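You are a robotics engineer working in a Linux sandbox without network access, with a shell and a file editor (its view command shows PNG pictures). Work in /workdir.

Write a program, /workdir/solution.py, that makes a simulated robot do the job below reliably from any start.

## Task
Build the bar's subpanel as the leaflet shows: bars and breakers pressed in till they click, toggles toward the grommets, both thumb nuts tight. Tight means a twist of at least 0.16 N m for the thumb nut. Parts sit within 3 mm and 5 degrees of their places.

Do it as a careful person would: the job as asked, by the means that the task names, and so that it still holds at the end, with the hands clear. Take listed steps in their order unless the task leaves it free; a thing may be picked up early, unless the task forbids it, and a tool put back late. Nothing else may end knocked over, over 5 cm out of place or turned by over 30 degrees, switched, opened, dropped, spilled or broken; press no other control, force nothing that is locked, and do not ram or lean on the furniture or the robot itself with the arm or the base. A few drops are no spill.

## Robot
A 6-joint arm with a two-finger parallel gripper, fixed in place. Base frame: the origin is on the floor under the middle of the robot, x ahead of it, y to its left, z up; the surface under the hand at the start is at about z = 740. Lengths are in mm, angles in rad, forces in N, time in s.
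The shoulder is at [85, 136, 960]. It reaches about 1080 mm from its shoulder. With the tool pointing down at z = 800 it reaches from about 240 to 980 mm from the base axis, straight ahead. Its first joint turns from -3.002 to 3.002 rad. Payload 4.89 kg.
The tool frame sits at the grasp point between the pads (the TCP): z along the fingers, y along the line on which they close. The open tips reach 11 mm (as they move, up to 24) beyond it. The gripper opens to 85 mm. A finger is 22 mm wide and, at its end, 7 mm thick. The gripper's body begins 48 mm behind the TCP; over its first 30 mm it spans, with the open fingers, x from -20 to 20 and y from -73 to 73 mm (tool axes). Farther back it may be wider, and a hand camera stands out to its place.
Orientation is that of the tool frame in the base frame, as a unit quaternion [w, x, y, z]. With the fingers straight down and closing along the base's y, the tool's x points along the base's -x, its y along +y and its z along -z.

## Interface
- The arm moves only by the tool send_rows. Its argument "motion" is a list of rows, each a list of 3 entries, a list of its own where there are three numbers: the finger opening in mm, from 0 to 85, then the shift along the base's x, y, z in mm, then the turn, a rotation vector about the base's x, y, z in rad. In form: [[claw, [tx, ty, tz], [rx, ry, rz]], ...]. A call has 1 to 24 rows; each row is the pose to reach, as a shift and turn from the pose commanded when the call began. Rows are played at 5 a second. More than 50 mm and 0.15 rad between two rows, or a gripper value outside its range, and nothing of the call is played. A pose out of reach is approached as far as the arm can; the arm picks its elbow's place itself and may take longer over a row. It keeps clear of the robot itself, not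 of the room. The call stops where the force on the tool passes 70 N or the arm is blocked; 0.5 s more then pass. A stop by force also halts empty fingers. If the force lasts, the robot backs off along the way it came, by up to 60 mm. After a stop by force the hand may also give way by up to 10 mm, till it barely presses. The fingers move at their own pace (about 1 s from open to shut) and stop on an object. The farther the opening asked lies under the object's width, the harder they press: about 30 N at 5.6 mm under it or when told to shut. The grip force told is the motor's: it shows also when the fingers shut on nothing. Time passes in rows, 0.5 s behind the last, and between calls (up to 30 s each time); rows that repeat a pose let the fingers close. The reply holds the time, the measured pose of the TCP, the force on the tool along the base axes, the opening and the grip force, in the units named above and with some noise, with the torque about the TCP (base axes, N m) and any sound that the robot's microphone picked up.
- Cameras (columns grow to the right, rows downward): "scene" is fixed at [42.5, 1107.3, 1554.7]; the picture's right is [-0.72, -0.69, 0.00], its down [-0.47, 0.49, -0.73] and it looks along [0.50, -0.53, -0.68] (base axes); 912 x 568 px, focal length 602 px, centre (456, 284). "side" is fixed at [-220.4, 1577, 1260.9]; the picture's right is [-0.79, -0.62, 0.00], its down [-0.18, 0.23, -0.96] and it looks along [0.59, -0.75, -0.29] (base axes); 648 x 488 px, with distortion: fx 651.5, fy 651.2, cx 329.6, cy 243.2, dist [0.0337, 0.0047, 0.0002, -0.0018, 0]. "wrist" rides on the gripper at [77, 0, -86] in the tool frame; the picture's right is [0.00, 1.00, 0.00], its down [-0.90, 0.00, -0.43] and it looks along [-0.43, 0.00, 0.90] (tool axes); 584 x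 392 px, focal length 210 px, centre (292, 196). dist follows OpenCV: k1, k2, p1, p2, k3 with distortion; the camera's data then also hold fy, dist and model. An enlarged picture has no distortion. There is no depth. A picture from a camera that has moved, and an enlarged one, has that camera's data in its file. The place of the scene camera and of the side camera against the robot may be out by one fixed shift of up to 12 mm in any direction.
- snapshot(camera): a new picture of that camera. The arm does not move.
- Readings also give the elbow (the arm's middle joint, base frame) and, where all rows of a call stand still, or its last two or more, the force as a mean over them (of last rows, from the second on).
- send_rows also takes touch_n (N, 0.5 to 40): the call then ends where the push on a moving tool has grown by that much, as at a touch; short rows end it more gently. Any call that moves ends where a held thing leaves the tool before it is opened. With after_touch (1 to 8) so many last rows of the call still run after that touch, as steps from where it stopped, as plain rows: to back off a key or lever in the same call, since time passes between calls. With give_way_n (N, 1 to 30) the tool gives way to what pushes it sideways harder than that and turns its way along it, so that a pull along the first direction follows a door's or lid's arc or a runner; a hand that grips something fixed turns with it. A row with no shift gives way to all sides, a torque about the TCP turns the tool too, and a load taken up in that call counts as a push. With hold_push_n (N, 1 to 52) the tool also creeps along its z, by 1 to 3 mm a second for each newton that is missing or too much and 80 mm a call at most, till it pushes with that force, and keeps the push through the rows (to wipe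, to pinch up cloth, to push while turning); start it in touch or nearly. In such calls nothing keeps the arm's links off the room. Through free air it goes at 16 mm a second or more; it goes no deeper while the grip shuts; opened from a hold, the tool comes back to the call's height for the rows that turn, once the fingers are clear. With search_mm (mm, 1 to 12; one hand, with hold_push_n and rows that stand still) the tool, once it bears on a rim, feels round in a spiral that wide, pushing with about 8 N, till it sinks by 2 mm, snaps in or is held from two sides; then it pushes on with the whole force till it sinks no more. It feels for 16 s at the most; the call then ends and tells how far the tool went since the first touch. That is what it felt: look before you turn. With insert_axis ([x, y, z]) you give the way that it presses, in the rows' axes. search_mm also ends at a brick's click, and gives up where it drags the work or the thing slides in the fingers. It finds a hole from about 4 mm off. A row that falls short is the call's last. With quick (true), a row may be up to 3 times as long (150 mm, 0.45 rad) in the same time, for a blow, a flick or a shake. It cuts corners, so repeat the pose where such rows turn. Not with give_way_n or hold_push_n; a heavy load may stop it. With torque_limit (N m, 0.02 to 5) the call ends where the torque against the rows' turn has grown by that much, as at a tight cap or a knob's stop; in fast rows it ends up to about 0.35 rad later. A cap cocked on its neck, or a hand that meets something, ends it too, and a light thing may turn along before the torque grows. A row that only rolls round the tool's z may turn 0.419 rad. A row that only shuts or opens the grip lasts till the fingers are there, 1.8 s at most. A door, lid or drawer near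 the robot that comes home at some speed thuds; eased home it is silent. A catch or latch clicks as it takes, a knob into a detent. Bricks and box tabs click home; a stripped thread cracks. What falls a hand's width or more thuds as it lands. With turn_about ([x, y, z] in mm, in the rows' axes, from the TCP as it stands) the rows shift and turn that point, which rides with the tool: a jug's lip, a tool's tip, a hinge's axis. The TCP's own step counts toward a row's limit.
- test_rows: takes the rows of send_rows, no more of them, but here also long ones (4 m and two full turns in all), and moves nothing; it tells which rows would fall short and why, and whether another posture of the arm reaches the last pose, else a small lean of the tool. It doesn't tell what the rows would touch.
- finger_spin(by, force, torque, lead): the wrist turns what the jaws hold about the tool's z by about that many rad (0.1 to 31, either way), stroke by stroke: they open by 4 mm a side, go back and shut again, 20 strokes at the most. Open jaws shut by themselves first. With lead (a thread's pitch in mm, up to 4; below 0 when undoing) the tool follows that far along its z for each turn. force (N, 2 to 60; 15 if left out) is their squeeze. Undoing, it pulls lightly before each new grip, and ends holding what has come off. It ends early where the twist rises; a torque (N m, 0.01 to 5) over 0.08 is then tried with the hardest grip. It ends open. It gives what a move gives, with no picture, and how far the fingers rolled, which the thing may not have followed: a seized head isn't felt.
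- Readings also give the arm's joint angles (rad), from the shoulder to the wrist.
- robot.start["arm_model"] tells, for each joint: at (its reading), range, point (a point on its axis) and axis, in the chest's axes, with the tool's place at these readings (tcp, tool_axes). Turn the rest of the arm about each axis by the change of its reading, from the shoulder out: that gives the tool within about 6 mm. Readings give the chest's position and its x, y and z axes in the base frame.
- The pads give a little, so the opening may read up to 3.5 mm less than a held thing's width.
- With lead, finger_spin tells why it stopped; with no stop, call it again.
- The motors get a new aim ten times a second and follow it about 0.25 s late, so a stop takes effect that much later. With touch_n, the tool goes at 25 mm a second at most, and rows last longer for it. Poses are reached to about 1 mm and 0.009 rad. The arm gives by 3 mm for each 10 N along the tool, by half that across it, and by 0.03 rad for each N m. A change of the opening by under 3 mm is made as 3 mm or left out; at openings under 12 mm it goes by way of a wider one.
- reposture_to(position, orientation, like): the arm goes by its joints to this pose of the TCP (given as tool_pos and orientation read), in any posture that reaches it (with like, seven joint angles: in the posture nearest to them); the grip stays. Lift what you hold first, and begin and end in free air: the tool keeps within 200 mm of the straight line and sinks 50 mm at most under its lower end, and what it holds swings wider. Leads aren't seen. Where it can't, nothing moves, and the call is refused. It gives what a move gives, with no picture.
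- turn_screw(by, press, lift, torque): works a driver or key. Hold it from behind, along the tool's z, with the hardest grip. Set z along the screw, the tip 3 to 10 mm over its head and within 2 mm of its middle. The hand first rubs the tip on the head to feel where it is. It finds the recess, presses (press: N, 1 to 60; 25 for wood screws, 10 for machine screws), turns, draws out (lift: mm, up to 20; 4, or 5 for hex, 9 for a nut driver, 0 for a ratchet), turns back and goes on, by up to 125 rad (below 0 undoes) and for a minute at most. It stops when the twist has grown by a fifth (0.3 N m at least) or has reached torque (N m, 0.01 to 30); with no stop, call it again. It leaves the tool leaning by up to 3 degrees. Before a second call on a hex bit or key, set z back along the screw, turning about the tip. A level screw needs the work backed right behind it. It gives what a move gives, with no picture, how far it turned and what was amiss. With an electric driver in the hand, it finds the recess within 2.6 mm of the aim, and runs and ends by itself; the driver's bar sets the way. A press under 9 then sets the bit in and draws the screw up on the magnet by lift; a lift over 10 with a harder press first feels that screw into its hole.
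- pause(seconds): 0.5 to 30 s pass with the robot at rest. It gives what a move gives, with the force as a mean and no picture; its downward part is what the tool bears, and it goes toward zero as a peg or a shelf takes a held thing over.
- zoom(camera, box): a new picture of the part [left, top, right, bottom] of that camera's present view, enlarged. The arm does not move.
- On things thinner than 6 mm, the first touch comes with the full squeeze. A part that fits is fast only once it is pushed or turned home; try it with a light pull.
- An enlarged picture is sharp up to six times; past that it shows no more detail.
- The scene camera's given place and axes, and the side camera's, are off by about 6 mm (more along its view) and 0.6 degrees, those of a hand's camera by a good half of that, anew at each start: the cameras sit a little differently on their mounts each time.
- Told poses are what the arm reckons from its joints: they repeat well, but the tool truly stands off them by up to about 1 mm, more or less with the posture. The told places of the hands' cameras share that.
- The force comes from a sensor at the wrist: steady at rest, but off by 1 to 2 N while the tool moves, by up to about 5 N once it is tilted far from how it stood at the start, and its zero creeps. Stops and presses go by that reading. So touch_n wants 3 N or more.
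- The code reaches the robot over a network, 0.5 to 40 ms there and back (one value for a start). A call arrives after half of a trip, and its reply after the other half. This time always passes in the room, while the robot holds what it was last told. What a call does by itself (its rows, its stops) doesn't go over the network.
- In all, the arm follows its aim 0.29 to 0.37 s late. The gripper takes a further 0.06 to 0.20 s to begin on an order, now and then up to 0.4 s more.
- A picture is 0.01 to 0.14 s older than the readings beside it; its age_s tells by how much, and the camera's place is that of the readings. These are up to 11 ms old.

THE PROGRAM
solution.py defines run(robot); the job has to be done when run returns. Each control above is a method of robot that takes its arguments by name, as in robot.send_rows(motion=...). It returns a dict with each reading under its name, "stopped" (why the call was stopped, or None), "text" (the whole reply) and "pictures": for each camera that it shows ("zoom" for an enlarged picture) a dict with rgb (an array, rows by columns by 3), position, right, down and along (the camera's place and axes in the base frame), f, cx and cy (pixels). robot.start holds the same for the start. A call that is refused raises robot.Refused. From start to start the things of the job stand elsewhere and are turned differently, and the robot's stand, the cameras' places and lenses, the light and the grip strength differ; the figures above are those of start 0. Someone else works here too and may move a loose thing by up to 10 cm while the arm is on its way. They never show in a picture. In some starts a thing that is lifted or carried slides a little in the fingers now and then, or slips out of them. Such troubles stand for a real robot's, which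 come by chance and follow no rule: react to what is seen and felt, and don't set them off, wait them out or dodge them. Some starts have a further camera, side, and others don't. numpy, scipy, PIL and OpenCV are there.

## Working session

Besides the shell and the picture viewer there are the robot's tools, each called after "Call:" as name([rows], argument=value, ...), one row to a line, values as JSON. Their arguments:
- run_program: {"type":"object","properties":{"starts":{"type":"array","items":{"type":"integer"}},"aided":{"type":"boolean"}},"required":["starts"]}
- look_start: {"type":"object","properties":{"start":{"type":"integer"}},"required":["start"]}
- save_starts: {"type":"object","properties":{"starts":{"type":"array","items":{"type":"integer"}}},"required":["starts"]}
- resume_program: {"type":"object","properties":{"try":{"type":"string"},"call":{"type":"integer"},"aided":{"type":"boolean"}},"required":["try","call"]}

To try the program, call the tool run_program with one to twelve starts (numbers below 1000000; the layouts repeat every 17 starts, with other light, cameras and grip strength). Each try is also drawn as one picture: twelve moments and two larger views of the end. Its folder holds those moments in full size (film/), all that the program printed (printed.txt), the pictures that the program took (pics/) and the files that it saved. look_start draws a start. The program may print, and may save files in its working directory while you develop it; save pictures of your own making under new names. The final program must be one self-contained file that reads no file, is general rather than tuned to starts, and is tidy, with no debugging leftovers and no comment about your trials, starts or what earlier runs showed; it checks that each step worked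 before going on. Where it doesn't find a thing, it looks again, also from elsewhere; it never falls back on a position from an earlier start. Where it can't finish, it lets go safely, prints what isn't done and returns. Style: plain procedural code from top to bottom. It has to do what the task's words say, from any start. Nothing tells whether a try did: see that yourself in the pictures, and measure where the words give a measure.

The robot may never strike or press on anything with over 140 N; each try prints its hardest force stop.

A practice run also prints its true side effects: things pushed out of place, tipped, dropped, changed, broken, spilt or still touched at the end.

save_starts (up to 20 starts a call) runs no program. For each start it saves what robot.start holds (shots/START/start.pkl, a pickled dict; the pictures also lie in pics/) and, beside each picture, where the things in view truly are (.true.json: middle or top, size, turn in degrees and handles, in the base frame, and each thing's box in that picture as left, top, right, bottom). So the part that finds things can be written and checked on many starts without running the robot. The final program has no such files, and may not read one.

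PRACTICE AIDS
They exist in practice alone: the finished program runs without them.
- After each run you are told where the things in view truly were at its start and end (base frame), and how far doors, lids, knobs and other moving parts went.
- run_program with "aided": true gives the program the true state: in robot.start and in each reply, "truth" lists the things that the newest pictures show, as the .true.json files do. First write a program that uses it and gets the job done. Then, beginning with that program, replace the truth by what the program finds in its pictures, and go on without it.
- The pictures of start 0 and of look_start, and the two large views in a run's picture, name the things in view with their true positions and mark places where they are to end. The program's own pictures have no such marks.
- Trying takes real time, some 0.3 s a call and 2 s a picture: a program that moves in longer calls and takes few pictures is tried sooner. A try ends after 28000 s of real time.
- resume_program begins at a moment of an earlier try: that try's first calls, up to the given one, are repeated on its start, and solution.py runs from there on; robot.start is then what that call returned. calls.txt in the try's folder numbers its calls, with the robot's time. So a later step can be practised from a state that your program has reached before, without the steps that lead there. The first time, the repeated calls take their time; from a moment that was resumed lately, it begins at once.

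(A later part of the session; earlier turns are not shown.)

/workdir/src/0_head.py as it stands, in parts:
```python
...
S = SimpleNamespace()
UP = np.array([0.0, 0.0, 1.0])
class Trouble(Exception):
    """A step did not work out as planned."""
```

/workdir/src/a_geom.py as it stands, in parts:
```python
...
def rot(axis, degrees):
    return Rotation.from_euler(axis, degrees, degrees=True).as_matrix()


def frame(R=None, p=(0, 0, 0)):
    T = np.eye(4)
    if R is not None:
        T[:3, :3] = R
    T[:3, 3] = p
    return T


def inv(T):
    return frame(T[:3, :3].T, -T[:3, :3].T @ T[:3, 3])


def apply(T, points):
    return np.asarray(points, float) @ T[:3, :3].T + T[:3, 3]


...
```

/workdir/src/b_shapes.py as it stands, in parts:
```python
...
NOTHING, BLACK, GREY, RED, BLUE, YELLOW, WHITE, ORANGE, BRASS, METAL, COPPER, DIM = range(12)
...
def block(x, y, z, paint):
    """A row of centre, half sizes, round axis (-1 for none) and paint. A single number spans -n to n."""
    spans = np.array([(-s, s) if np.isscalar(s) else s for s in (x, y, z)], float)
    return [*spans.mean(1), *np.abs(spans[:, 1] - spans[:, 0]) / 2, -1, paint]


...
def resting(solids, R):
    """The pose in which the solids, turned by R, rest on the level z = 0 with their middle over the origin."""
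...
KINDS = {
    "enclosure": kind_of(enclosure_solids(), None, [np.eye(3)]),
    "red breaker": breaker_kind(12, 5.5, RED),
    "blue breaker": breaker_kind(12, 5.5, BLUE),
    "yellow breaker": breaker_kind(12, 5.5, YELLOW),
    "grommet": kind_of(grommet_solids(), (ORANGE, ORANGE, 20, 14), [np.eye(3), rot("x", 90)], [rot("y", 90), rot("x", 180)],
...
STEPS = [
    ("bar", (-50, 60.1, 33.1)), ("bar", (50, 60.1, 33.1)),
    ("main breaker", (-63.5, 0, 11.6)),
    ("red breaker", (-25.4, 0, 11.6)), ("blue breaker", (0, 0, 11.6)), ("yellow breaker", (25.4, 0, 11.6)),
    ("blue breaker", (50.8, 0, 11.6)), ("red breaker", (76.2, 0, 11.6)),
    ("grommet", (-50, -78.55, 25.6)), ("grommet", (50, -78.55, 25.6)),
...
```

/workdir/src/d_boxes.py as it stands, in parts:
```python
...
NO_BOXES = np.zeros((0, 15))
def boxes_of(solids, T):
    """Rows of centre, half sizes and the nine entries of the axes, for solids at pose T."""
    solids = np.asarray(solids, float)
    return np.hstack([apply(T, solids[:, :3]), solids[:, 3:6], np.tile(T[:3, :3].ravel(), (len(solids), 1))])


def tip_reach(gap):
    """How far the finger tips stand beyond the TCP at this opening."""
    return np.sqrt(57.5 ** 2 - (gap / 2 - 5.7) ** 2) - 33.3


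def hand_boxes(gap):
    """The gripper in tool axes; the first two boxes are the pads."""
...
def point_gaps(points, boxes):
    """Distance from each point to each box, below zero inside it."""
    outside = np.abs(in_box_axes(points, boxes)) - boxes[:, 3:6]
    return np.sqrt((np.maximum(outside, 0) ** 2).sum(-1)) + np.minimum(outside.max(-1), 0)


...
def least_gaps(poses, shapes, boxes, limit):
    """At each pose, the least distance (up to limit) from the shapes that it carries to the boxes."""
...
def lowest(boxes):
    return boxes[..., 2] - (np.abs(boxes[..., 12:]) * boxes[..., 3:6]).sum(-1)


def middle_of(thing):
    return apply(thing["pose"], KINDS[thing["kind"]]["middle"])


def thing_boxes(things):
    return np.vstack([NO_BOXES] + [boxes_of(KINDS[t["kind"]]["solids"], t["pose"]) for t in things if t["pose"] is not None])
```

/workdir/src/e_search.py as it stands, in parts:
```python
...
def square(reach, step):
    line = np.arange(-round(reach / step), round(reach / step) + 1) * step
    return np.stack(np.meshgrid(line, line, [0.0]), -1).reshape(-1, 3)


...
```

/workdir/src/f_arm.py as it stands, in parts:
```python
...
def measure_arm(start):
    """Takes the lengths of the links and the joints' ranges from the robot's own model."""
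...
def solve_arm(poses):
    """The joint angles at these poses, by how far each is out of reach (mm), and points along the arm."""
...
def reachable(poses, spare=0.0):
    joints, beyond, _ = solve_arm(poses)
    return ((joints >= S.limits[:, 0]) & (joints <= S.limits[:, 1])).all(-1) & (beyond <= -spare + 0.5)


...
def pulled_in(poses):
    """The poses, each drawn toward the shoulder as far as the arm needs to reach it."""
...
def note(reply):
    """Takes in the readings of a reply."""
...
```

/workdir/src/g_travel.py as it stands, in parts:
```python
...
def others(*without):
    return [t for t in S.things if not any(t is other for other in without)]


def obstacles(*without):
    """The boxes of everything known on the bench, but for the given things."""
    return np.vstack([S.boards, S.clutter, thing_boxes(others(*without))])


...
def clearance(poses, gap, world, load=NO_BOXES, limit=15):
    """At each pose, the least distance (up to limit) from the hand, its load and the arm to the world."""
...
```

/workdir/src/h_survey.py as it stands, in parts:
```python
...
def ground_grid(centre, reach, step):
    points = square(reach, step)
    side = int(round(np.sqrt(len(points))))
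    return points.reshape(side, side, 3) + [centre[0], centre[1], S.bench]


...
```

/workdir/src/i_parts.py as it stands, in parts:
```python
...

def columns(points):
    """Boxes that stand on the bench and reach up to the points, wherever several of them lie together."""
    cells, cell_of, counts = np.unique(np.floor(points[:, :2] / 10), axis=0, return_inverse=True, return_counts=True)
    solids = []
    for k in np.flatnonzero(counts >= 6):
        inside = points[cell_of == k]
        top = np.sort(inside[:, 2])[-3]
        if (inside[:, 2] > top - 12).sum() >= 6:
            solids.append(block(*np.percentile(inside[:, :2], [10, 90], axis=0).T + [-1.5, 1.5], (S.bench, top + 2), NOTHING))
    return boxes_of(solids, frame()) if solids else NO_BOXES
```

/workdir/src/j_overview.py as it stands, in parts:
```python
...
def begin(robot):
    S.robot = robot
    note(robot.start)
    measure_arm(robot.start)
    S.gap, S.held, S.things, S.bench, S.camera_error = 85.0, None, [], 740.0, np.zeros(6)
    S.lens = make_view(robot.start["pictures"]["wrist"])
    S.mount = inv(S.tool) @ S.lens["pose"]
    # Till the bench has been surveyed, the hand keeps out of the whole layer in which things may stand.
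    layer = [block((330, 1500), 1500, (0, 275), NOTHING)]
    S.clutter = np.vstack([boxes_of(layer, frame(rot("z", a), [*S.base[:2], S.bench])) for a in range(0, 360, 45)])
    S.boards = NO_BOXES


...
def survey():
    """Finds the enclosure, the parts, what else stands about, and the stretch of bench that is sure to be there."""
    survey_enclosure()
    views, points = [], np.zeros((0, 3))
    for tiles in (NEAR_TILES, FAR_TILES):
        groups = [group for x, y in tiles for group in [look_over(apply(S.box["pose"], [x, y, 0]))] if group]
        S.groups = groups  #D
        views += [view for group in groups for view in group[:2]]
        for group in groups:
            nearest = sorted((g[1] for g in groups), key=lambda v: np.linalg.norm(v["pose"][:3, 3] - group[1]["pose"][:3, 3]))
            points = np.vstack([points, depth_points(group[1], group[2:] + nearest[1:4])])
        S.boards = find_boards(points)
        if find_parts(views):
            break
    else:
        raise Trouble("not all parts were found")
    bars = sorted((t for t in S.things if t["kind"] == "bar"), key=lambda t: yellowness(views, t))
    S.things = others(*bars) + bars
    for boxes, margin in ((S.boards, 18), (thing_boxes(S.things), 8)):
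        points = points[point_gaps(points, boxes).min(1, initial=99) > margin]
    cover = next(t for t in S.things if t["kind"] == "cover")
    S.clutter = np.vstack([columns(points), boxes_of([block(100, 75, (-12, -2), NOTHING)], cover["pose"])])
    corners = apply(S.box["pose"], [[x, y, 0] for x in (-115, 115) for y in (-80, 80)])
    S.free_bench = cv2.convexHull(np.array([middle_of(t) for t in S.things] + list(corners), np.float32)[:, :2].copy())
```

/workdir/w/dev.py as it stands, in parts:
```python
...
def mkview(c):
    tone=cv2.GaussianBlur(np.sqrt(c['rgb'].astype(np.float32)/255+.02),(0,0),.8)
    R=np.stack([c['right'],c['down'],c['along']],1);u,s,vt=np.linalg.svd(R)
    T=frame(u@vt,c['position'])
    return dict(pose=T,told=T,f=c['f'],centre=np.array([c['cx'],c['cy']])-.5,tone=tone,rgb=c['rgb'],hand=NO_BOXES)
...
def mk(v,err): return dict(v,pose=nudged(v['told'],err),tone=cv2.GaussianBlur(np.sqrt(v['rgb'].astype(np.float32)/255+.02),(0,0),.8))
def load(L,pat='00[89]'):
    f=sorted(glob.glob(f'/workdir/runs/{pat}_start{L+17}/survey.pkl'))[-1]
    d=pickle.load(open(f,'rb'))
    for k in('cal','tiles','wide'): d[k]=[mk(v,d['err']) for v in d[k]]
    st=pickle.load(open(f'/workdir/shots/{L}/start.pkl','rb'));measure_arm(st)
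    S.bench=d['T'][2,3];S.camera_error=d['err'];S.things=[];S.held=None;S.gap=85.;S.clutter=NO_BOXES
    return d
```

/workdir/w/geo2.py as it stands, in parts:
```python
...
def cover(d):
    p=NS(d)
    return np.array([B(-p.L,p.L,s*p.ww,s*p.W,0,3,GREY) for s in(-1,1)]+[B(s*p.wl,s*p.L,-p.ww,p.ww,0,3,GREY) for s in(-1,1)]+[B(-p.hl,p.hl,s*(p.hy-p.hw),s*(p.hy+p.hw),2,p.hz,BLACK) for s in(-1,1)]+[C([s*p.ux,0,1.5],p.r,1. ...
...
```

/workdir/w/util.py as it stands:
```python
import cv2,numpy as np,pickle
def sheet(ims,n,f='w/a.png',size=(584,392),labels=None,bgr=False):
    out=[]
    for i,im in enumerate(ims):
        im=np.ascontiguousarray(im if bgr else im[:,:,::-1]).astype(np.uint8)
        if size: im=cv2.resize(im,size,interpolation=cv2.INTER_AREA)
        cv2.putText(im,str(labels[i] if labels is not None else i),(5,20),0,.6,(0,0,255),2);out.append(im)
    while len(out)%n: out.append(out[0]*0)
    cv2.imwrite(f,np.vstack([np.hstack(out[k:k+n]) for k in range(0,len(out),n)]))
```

Call:
run_program(starts=[21,29,30,32,33], aided=true)

```text
start 21: the program ran to its end; ended at 135 s after 95 calls; force stops 0; side effects: none; picture: runs/010_start21/film.png
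truly, at the start (base frame, mm): cable grommet middle [533.0, -402.0, 755.0], turned 76.0 degrees; cable grommet middle [468.0, -371.0, 755.0], turned 26.0 degrees; subpanel cover middle [845.0, -140.0, 762.0], turned -15.0 degrees; main breaker middle [706.0, -554.0, 765.0], turned 38.0 degrees; red breaker middle [588.0, -554.0, 752.0], turned 75.0 degrees; blue breaker middle [410.0, -454.0, 752.0], turned -70.0 degrees; yellow breaker middle [588.0, -348.0, 752.0], turned -124.0 degrees; blue breaker middle [461.0, -574.0, 752.0], turned 55.0 degrees; red breaker middle [640.0, -657.0, 752.0], turned 127.0 degrees; neutral bar middle [603.0, -471.0, 746.0], turned 149.0 degrees; ground bar middle [670.0, -220.0, 746.0], turned 41.0 degrees; thumb nut middle [775.0, -519.0, 750.0], turned -96.0 degrees; thumb nut middle [690.0, -299.0, 751.0], turned -176.0 degrees
truly, at the end (base frame, mm): cable grommet middle [533.0, -402.0, 755.0], turned 76.0 degrees; cable grommet middle [468.0, -371.0, 755.0], turned 26.0 degrees; subpanel cover middle [845.0, -140.0, 762.0], turned -15.0 degrees; main breaker middle [706.0, -554.0, 765.0], turned 38.0 degrees; red breaker middle [588.0, -554.0, 752.0], turned 75.0 degrees; blue breaker middle [410.0, -454.0, 752.0], turned -70.0 degrees; yellow breaker middle [588.0, -348.0, 752.0], turned -124.0 degrees; blue breaker middle [461.0, -574.0, 752.0], turned 55.0 degrees; red breaker middle [640.0, -657.0, 752.0], turned 127.0 degrees; neutral bar middle [603.0, -471.0, 746.0], turned 149.0 degrees; ground bar middle [670.0, -220.0, 746.0], turned 41.0 degrees; thumb nut middle [775.0, -519.0, 750.0], turned -96.0 degrees; thumb nut middle [690.0, -299.0, 751.0], turned -176.0 degrees; red plug middle [419.0, -819.0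, 746.0], turned -135.0 degrees; yellow plug middle [313.0, -685.0, 746.0], turned -135.0 degrees; blue plug middle [496.0, -818.0, 746.0], turned -135.0 degrees
enc0 red85 red79 blu86 blu75 yel81 gro72 gro65 cov62 mai69 thu60 thu58 bar55 bar74 4 223 155

start 29: the program ran to its end; ended at 81 s after 84 calls; force stops 0; side effects: none; picture: runs/010_start29/film.png
truly, at the start (base frame, mm): cable grommet middle [701.0, -398.0, 755.0], turned 46.0 degrees; cable grommet middle [710.0, -237.0, 755.0], turned -158.0 degrees; subpanel cover middle [419.0, -556.0, 762.0], turned 127.0 degrees; main breaker middle [805.0, -335.0, 765.0], turned -104.0 degrees; red breaker middle [927.0, -142.0, 752.0], turned 162.0 degrees; blue breaker middle [641.0, -175.0, 752.0], turned -105.0 degrees; yellow breaker middle [788.0, -29.0, 752.0], turned -12.0 degrees; blue breaker middle [786.0, -178.0, 752.0], turned 120.0 degrees; red breaker middle [688.0, -107.0, 752.0], turned -136.0 degrees; neutral bar middle [864.0, -229.0, 746.0], turned 67.0 degrees; ground bar middle [750.0, -381.0, 746.0], turned 120.0 degrees; thumb nut middle [710.0, -474.0, 751.0], turned -107.0 degrees; thumb nut middle [435.0, -383.0, 751.0], turned -11.0 degrees; cover rest middle [419.0, -556.0, 746.0], turned 37.0 degrees; subpanel leaflet middle [408.0, -160.0, 873.0], turned 45.0 degrees
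truly, at the end (base frame, mm): cable grommet middle [701.0, -398.0, 755.0], turned 46.0 degrees; cable grommet middle [710.0, -237.0, 755.0], turned -158.0 degrees; subpanel cover middle [419.0, -556.0, 762.0], turned 127.0 degrees; main breaker middle [805.0, -335.0, 765.0], turned -104.0 degrees; red breaker middle [927.0, -142.0, 752.0], turned 162.0 degrees; blue breaker middle [641.0, -175.0, 752.0], turned -105.0 degrees; yellow breaker middle [788.0, -29.0, 752.0], turned -12.0 degrees; blue breaker middle [786.0, -178.0, 752.0], turned 120.0 degrees; red breaker middle [688.0, -107.0, 752.0], turned -136.0 degrees; neutral bar middle [864.0, -229.0, 746.0], turned 67.0 degrees; ground bar middle [750.0, -381.0, 746.0], turned 120.0 degrees; thumb nut middle [710.0, -474.0, 751.0], turned -107.0 degrees; thumb nut middle [435.0, -383.0, 751.0], turned -11.0 degrees; cover rest middle [419.0, -556.0, 746.0], turned 37.0 degrees
enc0 red84 red83 blu84 blu73 yel84 gro74 gro69 cov63 mai79 thu73 thu71 bar67 bar70 4 274 110

start 30: the program ran to its end; ended at 140 s after 106 calls; force stops 0; side effects: none; picture: runs/010_start30/film.png
truly, at the start (base frame, mm): cable grommet middle [619.0, 775.0, 755.0], turned -17.0 degrees; cable grommet middle [428.0, 479.0, 755.0], turned 98.0 degrees; subpanel cover middle [604.0, 893.0, 762.0], turned 5.0 degrees; main breaker middle [448.0, 554.0, 765.0], turned -165.0 degrees; red breaker middle [464.0, 341.0, 752.0], turned -61.0 degrees; blue breaker middle [728.0, 275.0, 752.0], turned 116.0 degrees; yellow breaker middle [482.0, 259.0, 752.0], turned -74.0 degrees; blue breaker middle [421.0, 411.0, 752.0], turned 126.0 degrees; red breaker middle [682.0, 399.0, 752.0], turned 116.0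 degrees; neutral bar middle [481.0, 691.0, 746.0], turned 48.0 degrees; ground bar middle [484.0, 746.0, 746.0], turned -6.0 degrees; thumb nut middle [547.0, 466.0, 751.0], turned 152.0 degrees; thumb nut middle [574.0, 365.0, 751.0], turned -172.0 degrees; black plug middle [470.0, 167.0, 746.0], turned -90.0 degrees; yellow plug middle [505.0, 87.0, 746.0], turned -90.0 degrees
truly, at the end (base frame, mm): cable grommet middle [619.0, 775.0, 755.0], turned -17.0 degrees; cable grommet middle [428.0, 479.0, 755.0], turned 98.0 degrees; subpanel cover middle [604.0, 893.0, 762.0], turned 5.0 degrees; main breaker middle [448.0, 554.0, 765.0], turned -165.0 degrees; red breaker middle [464.0, 341.0, 752.0], turned -61.0 degrees; blue breaker middle [728.0, 275.0, 752.0], turned 116.0 degrees; yellow breaker middle [482.0, 259.0, 752.0], turned -74.0 degrees; blue breaker middle [421.0, 411.0, 752.0], turned 126.0 degrees; red breaker middle [682.0, 399.0, 752.0], turned 116.0 degrees; neutral bar middle [481.0, 691.0, 746.0], turned 48.0 degrees; ground bar middle [484.0, 746.0, 746.0], turned -6.0 degrees; thumb nut middle [547.0, 466.0, 751.0], turned 152.0 degrees; thumb nut middle [574.0, 365.0, 751.0], turned -172.0 degrees; yellow plug middle [505.0, 87.0, 746.0], turned -90.0 degrees; black plug middle [470.0, 167.0, 746.0], turned -90.0 degrees; red plug middle [675.0, 67.0, 746.0], turned -90.0 degrees
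enc0 red69 red63 blu66 blu60 yel64 gro80 gro77 cov62 mai66 thu70 thu66 bar78 bar71 4 311 159

start 32: the program ran to its end; ended at 81 s after 85 calls; force stops 0; side effects: none; picture: runs/010_start32/film.png
truly, at the start (base frame, mm): cable grommet middle [807.0, -99.0, 755.0], turned -26.0 degrees; cable grommet middle [904.0, -104.0, 755.0], turned 178.0 degrees; subpanel cover middle [1069.0, 262.0, 762.0], turned -71.0 degrees; main breaker middle [679.0, -147.0, 765.0], turned -30.0 degrees; red breaker middle [622.0, -192.0, 774.0], turned 44.0 degrees; blue breaker middle [791.0, 115.0, 752.0], turned 174.0 degrees; yellow breaker middle [778.0, -260.0, 752.0], turned -42.0 degrees; blue breaker middle [726.0, -24.0, 752.0], turned 29.0 degrees; red breaker middle [586.0, -6.0, 752.0], turned 59.0 degrees; neutral bar middle [716.0, 166.0, 746.0], turned -25.0 degrees; ground bar middle [701.0, 71.0, 746.0], turned -131.0 degrees; thumb nut middle [572.0, -101.0, 751.0], turned -68.0 degrees; thumb nut middle [857.0, 239.0, 751.0], turned 33.0 degrees; black plug middle [486.0, -179.0, 746.0], turned -135.0 degrees; yellow plug middle [454.0, -260.0, 746.0], turned -135.0 degrees; green plug middle [657.0, -336.0, 746.0], turned -135.0 degrees
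truly, at the end (base frame, mm): cable grommet middle [807.0, -99.0, 755.0], turned -26.0 degrees; cable grommet middle [904.0, -104.0, 755.0], turned 178.0 degrees; subpanel cover middle [1069.0, 262.0, 762.0], turned -71.0 degrees; main breaker middle [679.0, -147.0, 765.0], turned -30.0 degrees; red breaker middle [622.0, -192.0, 774.0], turned 44.0 degrees; blue breaker middle [791.0, 115.0, 752.0], turned 174.0 degrees; yellow breaker middle [778.0, -260.0, 752.0], turned -42.0 degrees; blue breaker middle [726.0, -24.0, 752.0], turned 29.0 degrees; red breaker middle [586.0, -6.0, 752.0], turned 59.0 degrees; neutral bar middle [716.0, 166.0, 746.0], turned -25.0 degrees; ground bar middle [701.0, 71.0, 746.0], turned -131.0 degrees; thumb nut middle [572.0, -101.0, 751.0], turned -68.0 degrees; thumb nut middle [857.0, 239.0, 751.0], turned 33.0 degrees
enc0 red80 red69 blu78 blu71 yel83 gro66 gro63 cov59 mai68 thu64 thu58 bar69 bar69 4 295 103

start 33: the program ran to its end; ended at 116 s after 90 calls; force stops 0; side effects: none; picture: runs/010_start33/film.png
truly, at the start (base frame, mm): cable grommet middle [524.0, -383.0, 755.0], turned 58.0 degrees; cable grommet middle [657.0, -413.0, 755.0], turned -27.0 degrees; subpanel cover middle [879.0, -614.0, 762.0], turned -84.0 degrees; main breaker middle [484.0, -460.0, 765.0], turned -55.0 degrees; red breaker middle [265.0, -487.0, 752.0], turned 14.0 degrees; blue breaker middle [342.0, -758.0, 752.0], turned 77.0 degrees; yellow breaker middle [376.0, -525.0, 752.0], turned -27.0 degrees; blue breaker middle [245.0, -706.0, 752.0], turned -151.0 degrees; red breaker middle [386.0, -650.0, 752.0], turned -142.0 degrees; neutral bar middle [611.0, -484.0, 746.0], turned -8.0 degrees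; ground bar middle [693.0, -508.0, 746.0], turned 36.0 degrees; thumb nut middle [916.0, -447.0, 751.0], turned 122.0 degrees; thumb nut middle [259.0, -595.0, 750.0], turned -73.0 degrees
truly, at the end (base frame, mm): cable grommet middle [524.0, -383.0, 755.0], turned 58.0 degrees; cable grommet middle [657.0, -413.0, 755.0], turned -27.0 degrees; subpanel cover middle [879.0, -614.0, 762.0], turned -84.0 degrees; main breaker middle [484.0, -460.0, 765.0], turned -55.0 degrees; red breaker middle [265.0, -487.0, 752.0], turned 14.0 degrees; blue breaker middle [342.0, -758.0, 752.0], turned 77.0 degrees; yellow breaker middle [376.0, -525.0, 752.0], turned -27.0 degrees; blue breaker middle [245.0, -706.0, 752.0], turned -151.0 degrees; red breaker middle [386.0, -650.0, 752.0], turned -142.0 degrees; neutral bar middle [611.0, -484.0, 746.0], turned -8.0 degrees; ground bar middle [693.0, -508.0, 746.0], turned 36.0 degrees; thumb nut middle [916.0, -447.0, 751.0], turned 122.0 degrees; thumb nut middle [259.0, -595.0, 750.0], turned -73.0 degrees; yellow plug middle [87.0, -505.0, 746.0], turned 180.0 degrees; red plug middle [67.0, -675.0, 746.0], turned 180.0 degrees; black plug middle [167.0, -470.0, 746.0], turned 180.0 degrees
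enc0 red77 red75 blu70 blu69 yel78 gro76 gro74 cov65 mai72 thu69 thu58 bar65 bar77 4 304 134
```

```bash
cd /workdir && cat >> w/dev.py <<'E'
def load2(f):
    d=pickle.load(open(f,'rb'));L=int(re.findall(r'start(\d+)',f)[-1])%17
    st=pickle.load(open(f'/workdir/shots/{L}/start.pkl','rb'));measure_arm(st)
    if 'groups' in d: d['groups']=[[mk(v,d['err']) for v in g] for g in d['groups']]
    S.things=d['things'];S.box=S.things[0];S.bench=S.box['pose'][2,3];S.boards=d['boards'];S.clutter=d['clutter'];S.free_bench=d['hull'];S.camera_error=d['err'];S.held=None;S.gap=85.
    S.lens=mkview(st['pictures']['wrist']);note(st);S.mount=inv(S.tool)@S.lens['pose']
    return d
CORN=np.array([[a,b,c] for a in(-1,1) for b in(-1,1) for c in(-1,1)])
def topmap(extra=(),x=(-480,800),y=(-280,340),sc=.75):
    B=inv(S.box['pose']);im=np.full((int((y[1]-y[0])*sc),int((x[1]-x[0])*sc),3),255,np.uint8)
    def px(p): q=apply(B,p);return np.stack([(q[...,0]-x[0])*sc,(y[1]-q[...,1])*sc],-1).astype(np.int32)
    def put(boxes,line=None):
        for b in boxes[np.argsort(2*boxes[:,2]-lowest(boxes))]:
            c=b[:3]+(CORN*b[3:6])@b[6:].reshape(3,3).T;h=c[:,2].max()-S.bench
            col=cv2.applyColorMap(np.uint8([[np.sqrt(np.clip(h/290,0,1))*255]]),cv2.COLORMAP_TURBO)[0,0,::-1].tolist()
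            H=cv2.convexHull(px(c))
            if line: cv2.polylines(im,[H],True,line)
            else: cv2.fillConvexPoly(im,H,col)
    put(S.boards,(255,0,0));put(thing_boxes(S.things),(90,90,90));put(S.clutter)
    for e in extra: put(e,(255,0,255))
    cv2.polylines(im,[px(np.column_stack([S.free_bench[:,0],np.full(len(S.free_bench),740)]))],True,(0,160,0))
    cv2.circle(im,tuple(px(S.base).tolist()),8,(0,0,0),-1)
    return im
E
cat > w/t7.py <<'E'
from dev import *
ims=[]
for f in sys.argv[1:]:
    d=load2(f);ims.append(topmap())
sheet(ims,2,size=None,labels=[f[9:] for f in sys.argv[1:]])
E
python3 w/t7.py runs/010_start*/survey.pkl
```

```text
(no output)
```

View /workdir/w/a.png

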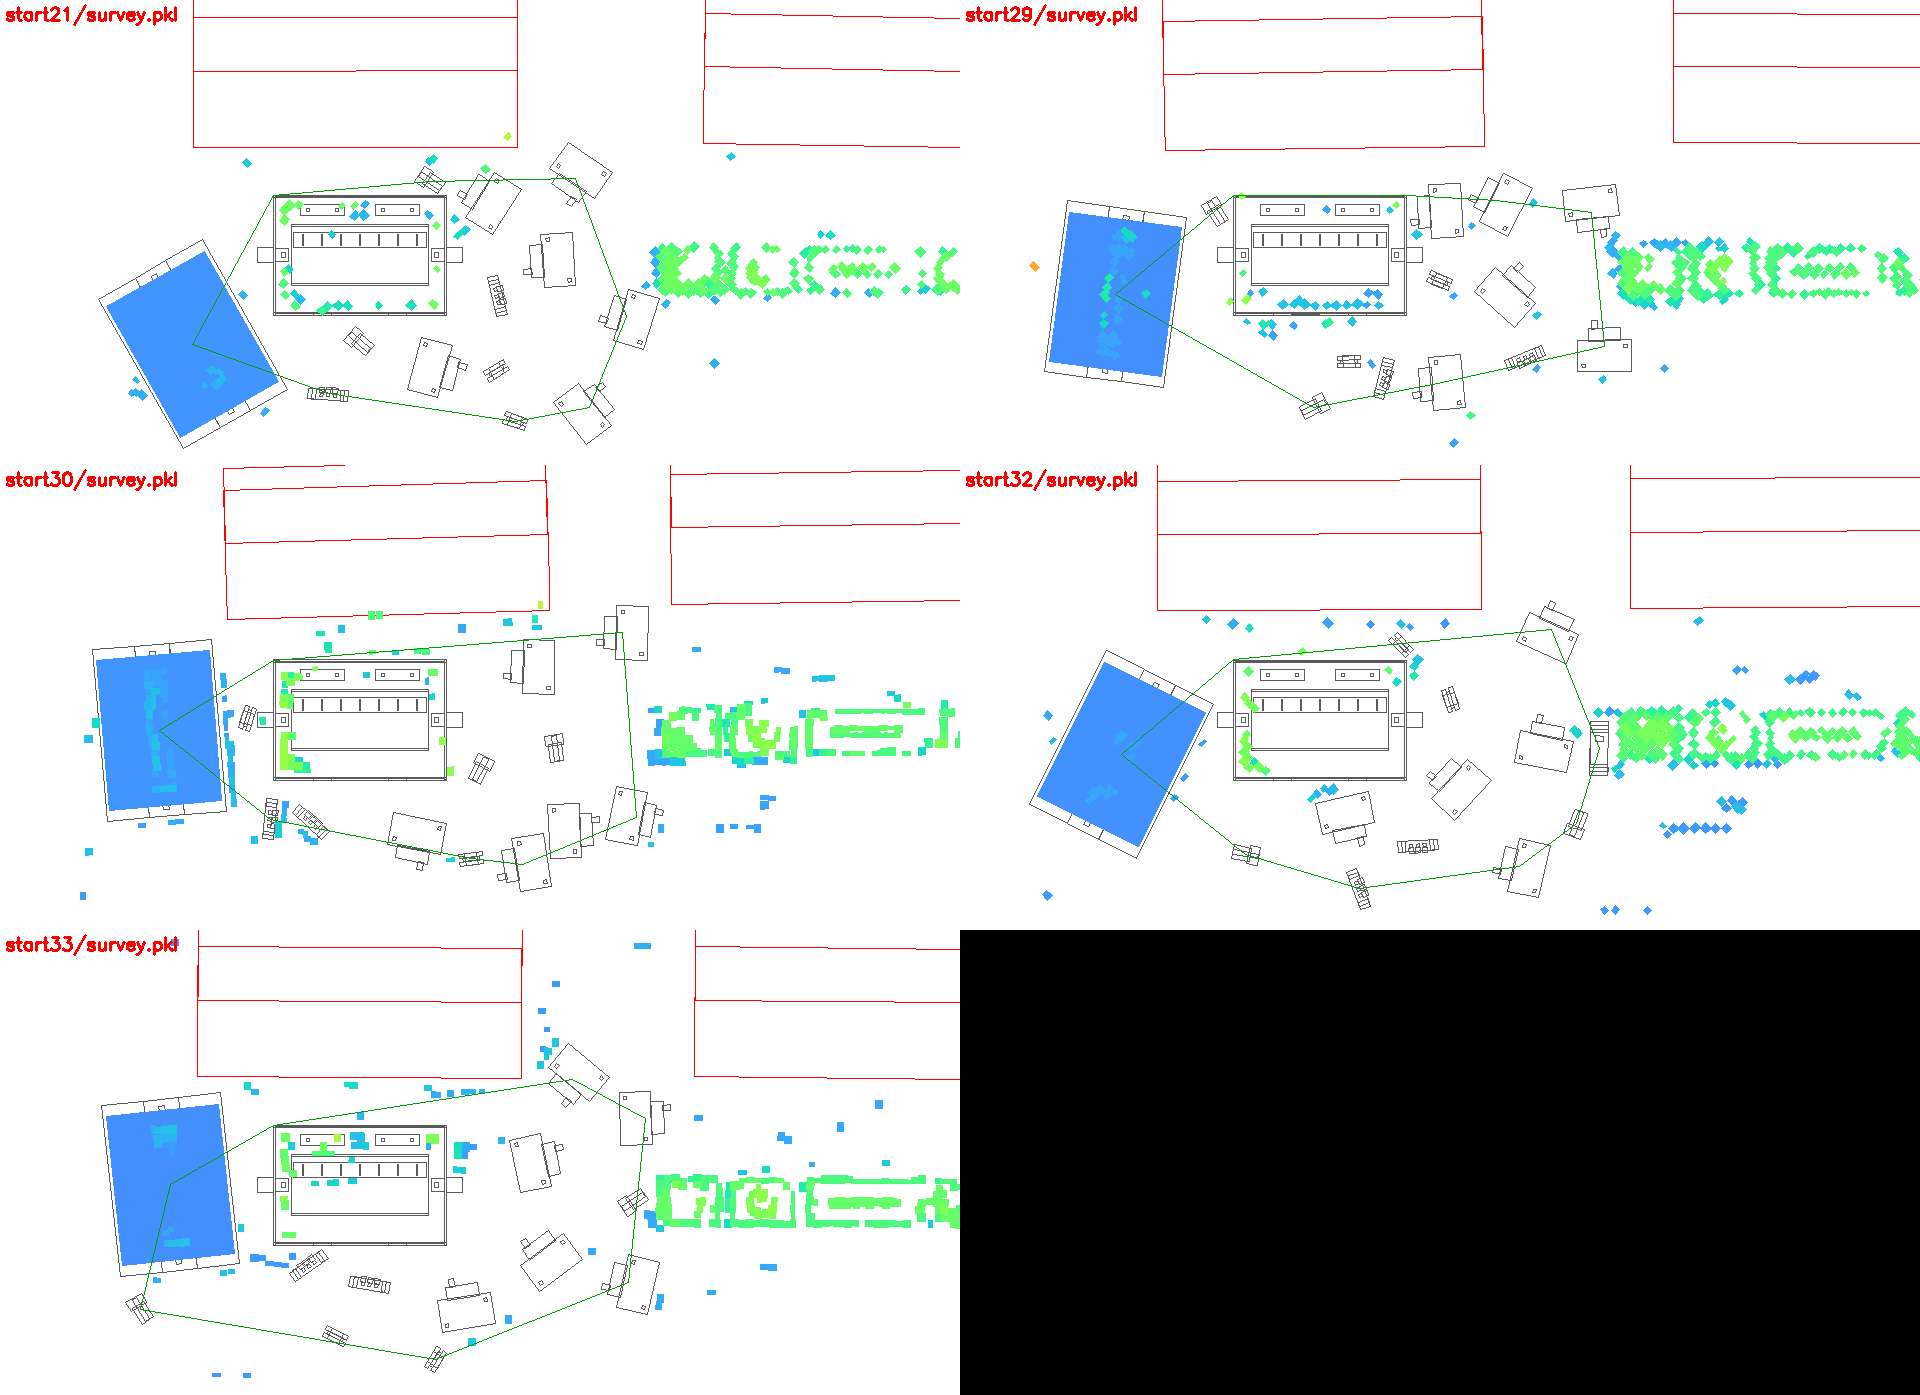

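```bash
cd /workdir && python3 - <<'E'
s=open('src/i_parts.py').read()
i=s.index('def columns')
s=s[:i]+'''def columns(points):
    """Boxes that stand on the bench and reach up to the points, wherever these make up a body of some size."""
    cells, cell_of, counts = np.unique(np.floor(points[:, :2] / 10).astype(int), axis=0, return_inverse=True, return_counts=True)
    solids, taken = [], []
    for k in np.flatnonzero(counts >= 6):
        inside = points[cell_of.ravel() == k]
        top = np.sort(inside[:, 2])[-3]
        if (inside[:, 2] > top - 12).sum() >= 6:
            solids.append(block(*np.percentile(inside[:, :2], [10, 90], axis=0).T + [-1.5, 1.5], (S.bench, top + 2), NOTHING))
            taken.append(cells[k] - cells.min(0))
    if not solids:
        return NO_BOXES
    solids, at = np.array(solids), tuple(np.transpose(taken))
    grid = np.zeros(np.ptp(cells, axis=0) + 1, bool)
    grid[at] = True
    body = ndimage.label(grid, np.ones((3, 3)))[0][at]
    return boxes_of(solids[np.bincount(body, solids[:, 5] > 15)[body] >= 8], frame())
'''
open('src/i_parts.py','w').write(s)
s=open('src/j_overview.py').read()
i=s.index('    for boxes, margin in');j=s.index('    corners = ')
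s=s[:i]+'''    cover = next(t for t in S.things if t["kind"] == "cover")
    hulls = [boxes_of([block(115, 80, (-20, 110), NOTHING)], t["pose"]) for t in (S.box, cover)]
    for boxes, margin in ((np.vstack([S.boards] + hulls), 18), (thing_boxes(S.things), 8)):
        points = points[point_gaps(points, boxes).min(1) > margin]
    S.clutter = np.vstack([columns(points), boxes_of([block(100, 75, (-12, -2), NOTHING)], cover["pose"])])
'''+s[j:]
open('src/j_overview.py','w').write(s)
E
cat > src/k_plan.py <<'E'
# ---------------------------------------------------------------- choosing how to take a part and where to put it

SAFE_HEIGHT = 74  # no loose part stands higher


def open_gap(width):
    return min(85.0, width + 11)


def pad_choices(grip, z, floors):
    """Places of the finger tips for fingers that point along z, with how well they hold, best first."""
    axis, (i, j) = grip["axis"], [k for k in range(3) if k != grip["axis"]]
    x = np.cross(np.eye(3)[axis], z)
    face = np.zeros((81, 3))
    face[:, [i, j]] = square(4, 1)[:, :2] / 4.5 * grip["half"][[i, j]]
    offsets = square(np.hypot(*grip["half"][[i, j]]) + 3, 1.5)
    tips = offsets[:, :1] * z + offsets[:, 1:2] * x
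    for up, level in floors:
        tips = tips[(tips + grip["centre"]) @ up - 11 * abs(x @ up) >= level]
    behind, aside = (tips @ z)[:, None] - face @ z, (tips @ x)[:, None] - face @ x
    touch = (behind > 0) & (behind < 30) & (np.abs(aside) < 11)
    area = 4 * grip["half"][i] * grip["half"][j]
    share = np.minimum(1, touch.mean(1) * area / min(area, 330))
    lever = np.linalg.norm(touch @ face / (touch.sum(1, keepdims=True) + 1e-9), axis=1)
    merit = np.sqrt(share) - lever / 80 - np.abs(tips @ x) / 150 - np.abs(tips @ z) / 400
    order = [k for k in np.argsort(-merit)[:40] if share[k] > 0.22]
    return grip["centre"] + tips[order], merit[order]


def grasps_of(name, ups, fitting):
    """The kind's grasps that work with each of these directions of the part up: (grip, tool in the part's frame, merit)."""
    kind = KINDS[name]
    key = (fitting, *np.round(np.ravel(ups) * 30).astype(int))
    if key in kind["grasps"]:
        return kind["grasps"][key]
    own, found = boxes_of(kind["solids"], frame()), []
    bottoms = [-resting(kind["solids"], np.array([up, up, up]))[2, 3] for up in ups]
    for grip in kind["grips"]:
        if (fitting and not grip["fits"]) or max(abs(up[grip["axis"]]) for up in ups) > 0.15:
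            continue
        floors = [(ups[0], bottoms[0] + 1.4), (ups[1], bottoms[1] + (-1.8 if name == "bar" and not fitting else 2))]
        floors += [(UP, grip["floor"])] if grip["floor"] else []
        closing = np.eye(3)[grip["axis"]]
        for angle in np.arange(0, 360, 7.5):
            z = rot("xyz"[grip["axis"]], angle) @ np.roll(closing, 1)
            lean = max(np.degrees(np.arccos(np.clip(-z @ up, -1, 1))) for up in ups)
            if lean > (31 if fitting else 69):
                continue
            tips, merits = pad_choices(grip, z, floors)
            for y in (closing, -closing) if len(tips) else ():
                R = np.column_stack([np.cross(y, z), y, z])
                tools = np.array([frame(R, tip - z * tip_reach(grip["width"])) for tip in tips])
                free = least_gaps(tools, hand_boxes(grip["width"] + 2.4), own, 1)
                for lift in [0 * UP] + [up * height for up in ups for height in (12, 30)]:
                    free = np.minimum(free, least_gaps(frame(None, lift) @ tools, hand_boxes(open_gap(grip["width"])), own, 1))
                chosen = list(np.flatnonzero(free > 0.75))
                chosen = chosen[:1] + [k for k in chosen if np.linalg.norm(tips[k] - tips[chosen[0]]) > 5][:1]
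                found += [(grip, tools[k], merits[k] - lean / (40 if fitting else 150)) for k in chosen]
    if kind["alike"] > 2 and min(abs(up[2]) for up in ups) > 0.99:
        found = [(grip, frame(rot("z", a)) @ tool, merit) for grip, tool, merit in found for a in range(0, 180, 30)]
    kind["grasps"][key] = found
    return found


def room_for(tools, widths, world, lifts=(0, 14, 32, 60)):
    """The hand's clearance on its way down to each of the tool poses; far below zero for those out of reach."""
    room = np.where(reachable(tools, 2), 15.0, -99.0)
    for width in np.unique(widths):
        for lift in lifts:
            live = np.flatnonzero((widths == width) & (room > 0))
            if len(live):
                poses = pulled_in(frame(None, lift * UP) @ tools[live])
                room[live] = np.minimum(room[live], np.where(reachable(poses), clearance(poses, width, world), -99))
    return room


def ease(tools, room, least):
    """A merit for tool poses with this much room: clear of things, and not at the end of the arm's ranges."""
    joints, beyond, _ = solve_arm(tools)
    slack = np.minimum(joints - S.limits[:, 0], S.limits[:, 1] - joints)[:, [0, 3, 4, 5]].min(1)
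    merit = np.sqrt(np.clip(room, 0, 12) / 12) + np.minimum(slack, 0.4) / 2 + np.minimum(-beyond, 20) / 100
    return np.where(room >= least, merit + S.chance.uniform(0, S.variety + 1e-6, len(room)), -np.inf)


def pick_choices(thing, pose, up, fitting, world):
    """The grasps with which the thing can be taken at this pose and turned that way up, best first."""
    grasps = grasps_of(thing["kind"], [pose[2, :3], up], fitting)
    if not grasps:
        return []
    tools = pose @ np.array([g[1] for g in grasps])
    room = room_for(tools, np.array([open_gap(g[0]["width"]) for g in grasps]), world)
    merits = ease(tools, room, S.least_room) + [g[2] for g in grasps]
    return [dict(thing=thing, grasp=grasps[k][1], width=grasps[k][0]["width"], merit=merits[k])
            for k in np.argsort(-merits) if merits[k] > -np.inf]


def plan_fitting(thing, pose, place, world):
    """The best way to take the upright thing at this pose to its place in the enclosure."""
    kind = KINDS[thing["kind"]]
    picks = pick_choices(thing, pose, UP, True, world)[:60] if pose[2, 2] > 0.99 else []
    moves = [dict(pick, place=frame(rot("z", a), place)) for pick in picks for a in np.arange(kind["alike"]) * 360 / kind["alike"]]
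    if not moves:
        return None
    tools = S.box["pose"] @ np.array([m["place"] @ m["grasp"] for m in moves])
    room = room_for(tools, np.array([min(85, m["width"] + 6) for m in moves]), world)
    room[~reachable(frame(None, kind["hover"] * UP) @ tools, 3)] = -99
    merits = ease(tools, room, 0.5) + [m["merit"] for m in moves]
    return moves[merits.argmax()] if merits.max() > -np.inf else None


def free_spots(thing, world, shunned=None):
    """A few spots on the bench with much room round them, well within reach."""
    points = ground_grid(S.box["pose"][:3, 3], 700, 12).reshape(-1, 3)
    points = points[[cv2.pointPolygonTest(S.free_bench, p[:2].tolist(), True) > 8 for p in points]]
    room = point_gaps(points + 8 * UP, world).min(1) - (0.75 if thing["kind"] != "cover" else 0.85) * KINDS[thing["kind"]]["radius"]
    radius = np.linalg.norm((points - S.base)[:, :2], axis=1)
    merit = np.minimum(room, 60) - np.maximum(radius - 720, 0) / 5 - np.maximum(450 - radius, 0) / 5
    merit[room < 8] = -np.inf
    if shunned is not None:
        merit[np.linalg.norm((points - shunned)[:, :2], axis=1) < 150] = -np.inf
    spots = []
    while len(spots) < 6 and merit.max() > -np.inf:
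        spots.append(points[merit.argmax()])
        merit[np.linalg.norm(points - spots[-1], axis=1) < 45] = -np.inf
    return spots


def plan_settings(thing, pose, rest, world, shunned=None):
    """Ways to take the thing at this pose and set it down on the bench in this rest, best first."""
    picks = pick_choices(thing, pose, rest[2, :3], False, world)
    picks = picks[:4] + picks[4::1 + len(picks) // 8]
    spots = free_spots(thing, world, shunned) if picks else []
    moves = [dict(pick, down=frame(rot("z", a), spot) @ rest) for pick in picks for spot in spots for a in range(0, 360, 20)]
    if not moves:
        return []
    tools = np.array([m["down"] @ m["grasp"] for m in moves])
    room = room_for(tools, np.array([open_gap(m["width"]) for m in moves]), world, (0, 25))
    around = least_gaps(np.array([m["down"] for m in moves]), boxes_of(KINDS[thing["kind"]]["solids"], frame()), world, 40)
    merits = ease(tools, np.minimum(room, around - 4), S.least_room + 2) + [m["merit"] for m in moves] + around / 100
    return [moves[k] for k in np.argsort(-merits) if merits[k] > -np.inf]


def rests_from(thing, pose):
    """The ways in which the thing may be set down: upright, or as it lies, or on a side."""
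    kind = KINDS[thing["kind"]]
    rests = [resting(kind["solids"], np.eye(3)), resting(kind["solids"], pose[:3, :3])]
    rests += [rest @ frame(rot("z", a)) for rest in kind["usual"] for a in (0, 180)[:kind["alike"]]]
    return [r for k, r in enumerate(rests) if all(r[2, :3] @ earlier[2, :3] < 0.98 for earlier in rests[:k])]


def plan_moves(thing, pose, place, world, stops):
    """The first move of a way to the thing's place with so many stops on the bench; None if there is none."""
    if stops == 0:
        return plan_fitting(thing, pose, place, world)
    for rest in rests_from(thing, pose)[:1 if stops == 1 else None]:
        moves = plan_settings(thing, pose, rest, world)
        for move in moves[:3] + moves[3::1 + len(moves) // 8]:
            if plan_moves(thing, move["down"], place, world, stops - 1):
                return move
    return None


def plan_clearing(thing, place):
    """A move that takes a loose neighbour out of the way of the thing."""
    loose = [t for t in others(thing) if not t["placed"] and t["kind"] != "cover"]
    loose = sorted(loose, key=lambda t: np.linalg.norm(middle_of(t) - middle_of(thing)))[:4]
    groups = [[t] for t in loose] + [loose[:count] for count in (2, 3, 4)]
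    for group in groups:
        if pick_choices(thing, thing["pose"], thing["pose"][2, :3], False, obstacles(thing, *group)) or len(group) > 1:
            for neighbour in group:
                for rest in rests_from(neighbour, neighbour["pose"])[1::-1]:
                    moves = plan_settings(neighbour, neighbour["pose"], rest, obstacles(neighbour), middle_of(thing))
                    if moves:
                        return moves[0]
    return None


def plan(candidates, place):
    """The next move toward getting one of these parts to its place."""
    for S.least_room in (3.0, 1.2):
        for stops in range(3):
            for thing in candidates:
                move = plan_moves(thing, thing["pose"], place, obstacles(thing), stops)
                if move:
                    return move
        for thing in candidates:
            move = plan_clearing(thing, place)
            if move:
                return move
    raise Trouble("there is no room to take the " + candidates[0]["kind"])
E
sed -i 's/^    S.boards = NO_BOXES$/    S.boards, S.chance, S.variety = NO_BOXES, np.random.default_rng(0), 0.0/' src/j_overview.py
cat > w/t8.py <<'E'
from dev import *
S.chance=np.random.default_rng(0);S.variety=0
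for f in sys.argv[1:]:
    d=load2(f);print(f)
    if len(S.clutter)>1:
        c=S.clutter[:-1];q=apply(inv(S.box['pose']),c[:,:3]);S.clutter=np.vstack([c[(q[:,0]>380)&(abs(q[:,1]+20)<50)],S.clutter[-1:]])
    for name,place in STEPS:
        out=[];t0=time.time()
        for k in range(6):
            cand=[t for t in S.things if t['kind']==name and not t['placed']][:1 if name=='bar' else 2]
            try: m=plan(cand,place)
            except Trouble as e: out.append(str(e));cand[0].update(placed=True,pose=S.box['pose']@frame(None,place));break
            t=m['thing'];A=t['pose']@m['grasp'];P=S.box['pose']@m['place'] if 'place' in m else m['down'];B=P@m['grasp']
            lean=lambda T:np.degrees(np.arccos(-T[2,2]))*np.sign(T[2,0]+1e-3)
            w=obstacles(t)
            out.append(f"[{t['kind'][:3]} w{m['width']:.0f} {lean(A):.0f}>{lean(B):.0f} r{room_for(A[None],np.array([open_gap(m['width'])]),w)[0]:.0f},{room_for(B[None],np.array([m['width']+6]),w)[0]:.0f}"+(f" @{apply(inv(S.box['pose']),P[:3,3])[:2].round()}]" if 'down' in m else ']'))
            t['pose']=P
            if 'place' in m: t['placed']=True;break
        print('  ',' '.join(out),f'{time.time()-t0:.0f}s',flush=True)
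E
export OMP_NUM_THREADS=1 OPENBLAS_NUM_THREADS=1; (python3 w/t8.py runs/010_start21/survey.pkl runs/010_start29/survey.pkl > w/o1 2>&1 & python3 w/t8.py runs/010_start32/survey.pkl > w/o2 2>&1; wait); cat w/o1 w/o2
```

```text
runs/010_start21/survey.pkl
   [bar w54 -45>45 r9,9 @[ 255. -119.]] [bar w54 0>0 r15,4] 1s
   [bar w54 -38>53 r12,13 @[ -25. -178.]] [bar w54 0>0 r15,4] 1s
   [mai w72 -0>-0 r12,15 @[153.  76.]] [mai w72 45>-45 r14,13 @[ -25. -178.]] [mai w43 0>0 r15,15] 4s
   [red w72 45>-45 r15,15 @[229.   9.]] [red w43 0>0 r15,3] 1s
   [blu w72 45>-45 r14,15 @[ 272. -153.]] [blu w43 0>0 r15,3] 1s
   [yel w72 -38>52 r10,15 @[229. -42.]] [yel w43 0>0 r15,3] 2s
   [blu w43 45>-45 r15,15 @[280. -76.]] [blu w43 0>0 r15,3] 2s
   [red w72 -37>52 r15,15 @[ 323. -136.]] [red w43 0>0 r15,3] 1s
   [gro w16 0>0 r15,9] 0s
   [gro w16 0>0 r15,9] 0s
   [cov w42 0>0 r10,8] 1s
   [thu w24 61>61 r4,6 @[262. -54.]] [thu w24 36>-45 r11,15 @[ 314. -161.]] [thu w24 0>0 r15,13] 6s
   there is no room to take the thumb nut 1s
runs/010_start29/survey.pkl
   [blu w72 0>0 r15,15 @[ -83. -176.]] [bar w54 -0>-0 r15,15 @[303. -43.]] [bar w54 45>-45 r9,7 @[305. -35.]] [bar w54 0>0 r15,4] 6s
   [bar w54 -0>-0 r15,15 @[223. -32.]] [bar w54 -38>53 r4,13 @[ 263. -111.]] [bar w54 0>0 r15,4] 5s
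   [mai w72 45>-45 r15,13 @[ 220. -136.]] [mai w43 0>0 r15,15] 1s
   [red w43 -23>68 r5,15 @[288. -69.]] [red w43 0>0 r15,3] 0s
   [blu w72 0>0 r15,15 @[ 299. -101.]] [blu w72 -30>60 r15,14 @[288. -69.]] [blu w43 0>0 r15,3] 2s
   [yel w72 -30>60 r9,14 @[288. -69.]] [yel w43 0>0 r15,3] 0s
   [blu w72 -0>-0 r15,15 @[ 128. -192.]] [blu w72 -30>60 r13,14 @[288. -69.]] [blu w43 0>0 r15,3] 3s
   [red w58 0>0 r15,15 @[ 264. -128.]] [red w72 -38>52 r15,15 @[246.  42.]] [red w43 0>0 r15,3] 3s
   [gro w16 -0>0 r15,9] 0s
   [gro w16 0>0 r15,9] 0s
   [cov w42 0>0 r10,8] 0s
   [thu w24 -37>45 r15,15 @[221.  16.]] [thu w24 0>0 r15,13] 2s
   there is no room to take the thumb nut 1s
runs/010_start32/survey.pkl
   [bar w54 45>-45 r10,7 @[  43. -212.]] [bar w54 8>7 r15,4] 1s
   [bar w54 -45>45 r11,12 @[ 137. -203.]] [bar w54 0>0 r15,4] 1s
   [mai w43 45>-45 r14,15 @[ 137. -203.]] [mai w43 0>0 r15,15] 2s
   [red w43 0>0 r12,3] 0s
   [blu w72 45>-45 r15,15 @[ 103. -203.]] [blu w43 0>0 r15,3] 2s
   [yel w72 -30>60 r15,9 @[ 103. -203.]] [yel w43 0>0 r15,3] 1s
   [blu w72 0>0 r15,15 @[269. -80.]] [blu w72 45>-45 r8,15 @[  35. -187.]] [blu w43 0>0 r15,3] 4s
   [red w72 45>-45 r15,15 @[ 196. -143.]] [red w43 0>0 r15,3] 2s
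   [gro w16 0>0 r12,9] 0s
   [thu w24 -0>-0 r15,15 @[303.  74.]] [thu w24 -0>-0 r15,15 @[297.  58.]] [thu w24 -0>-0 r15,15 @[303.  49.]] [thu w24 -0>-0 r15,15 @[215.   2.]] [thu w24 -0>-0 r15,15 @[300. -49.]] [thu w24 0>0 r15,15 @[257.  28.]] 14s
   [cov w42 -22>-22 r8,12] 1s
   [thu w24 -38>45 r15,15 @[272. -67.]] [thu w24 -8>-7 r15,13] 2s
   [thu w24 38>-45 r15,15 @[314.  61.]] [thu w24 0>0 r15,13] 2s
```

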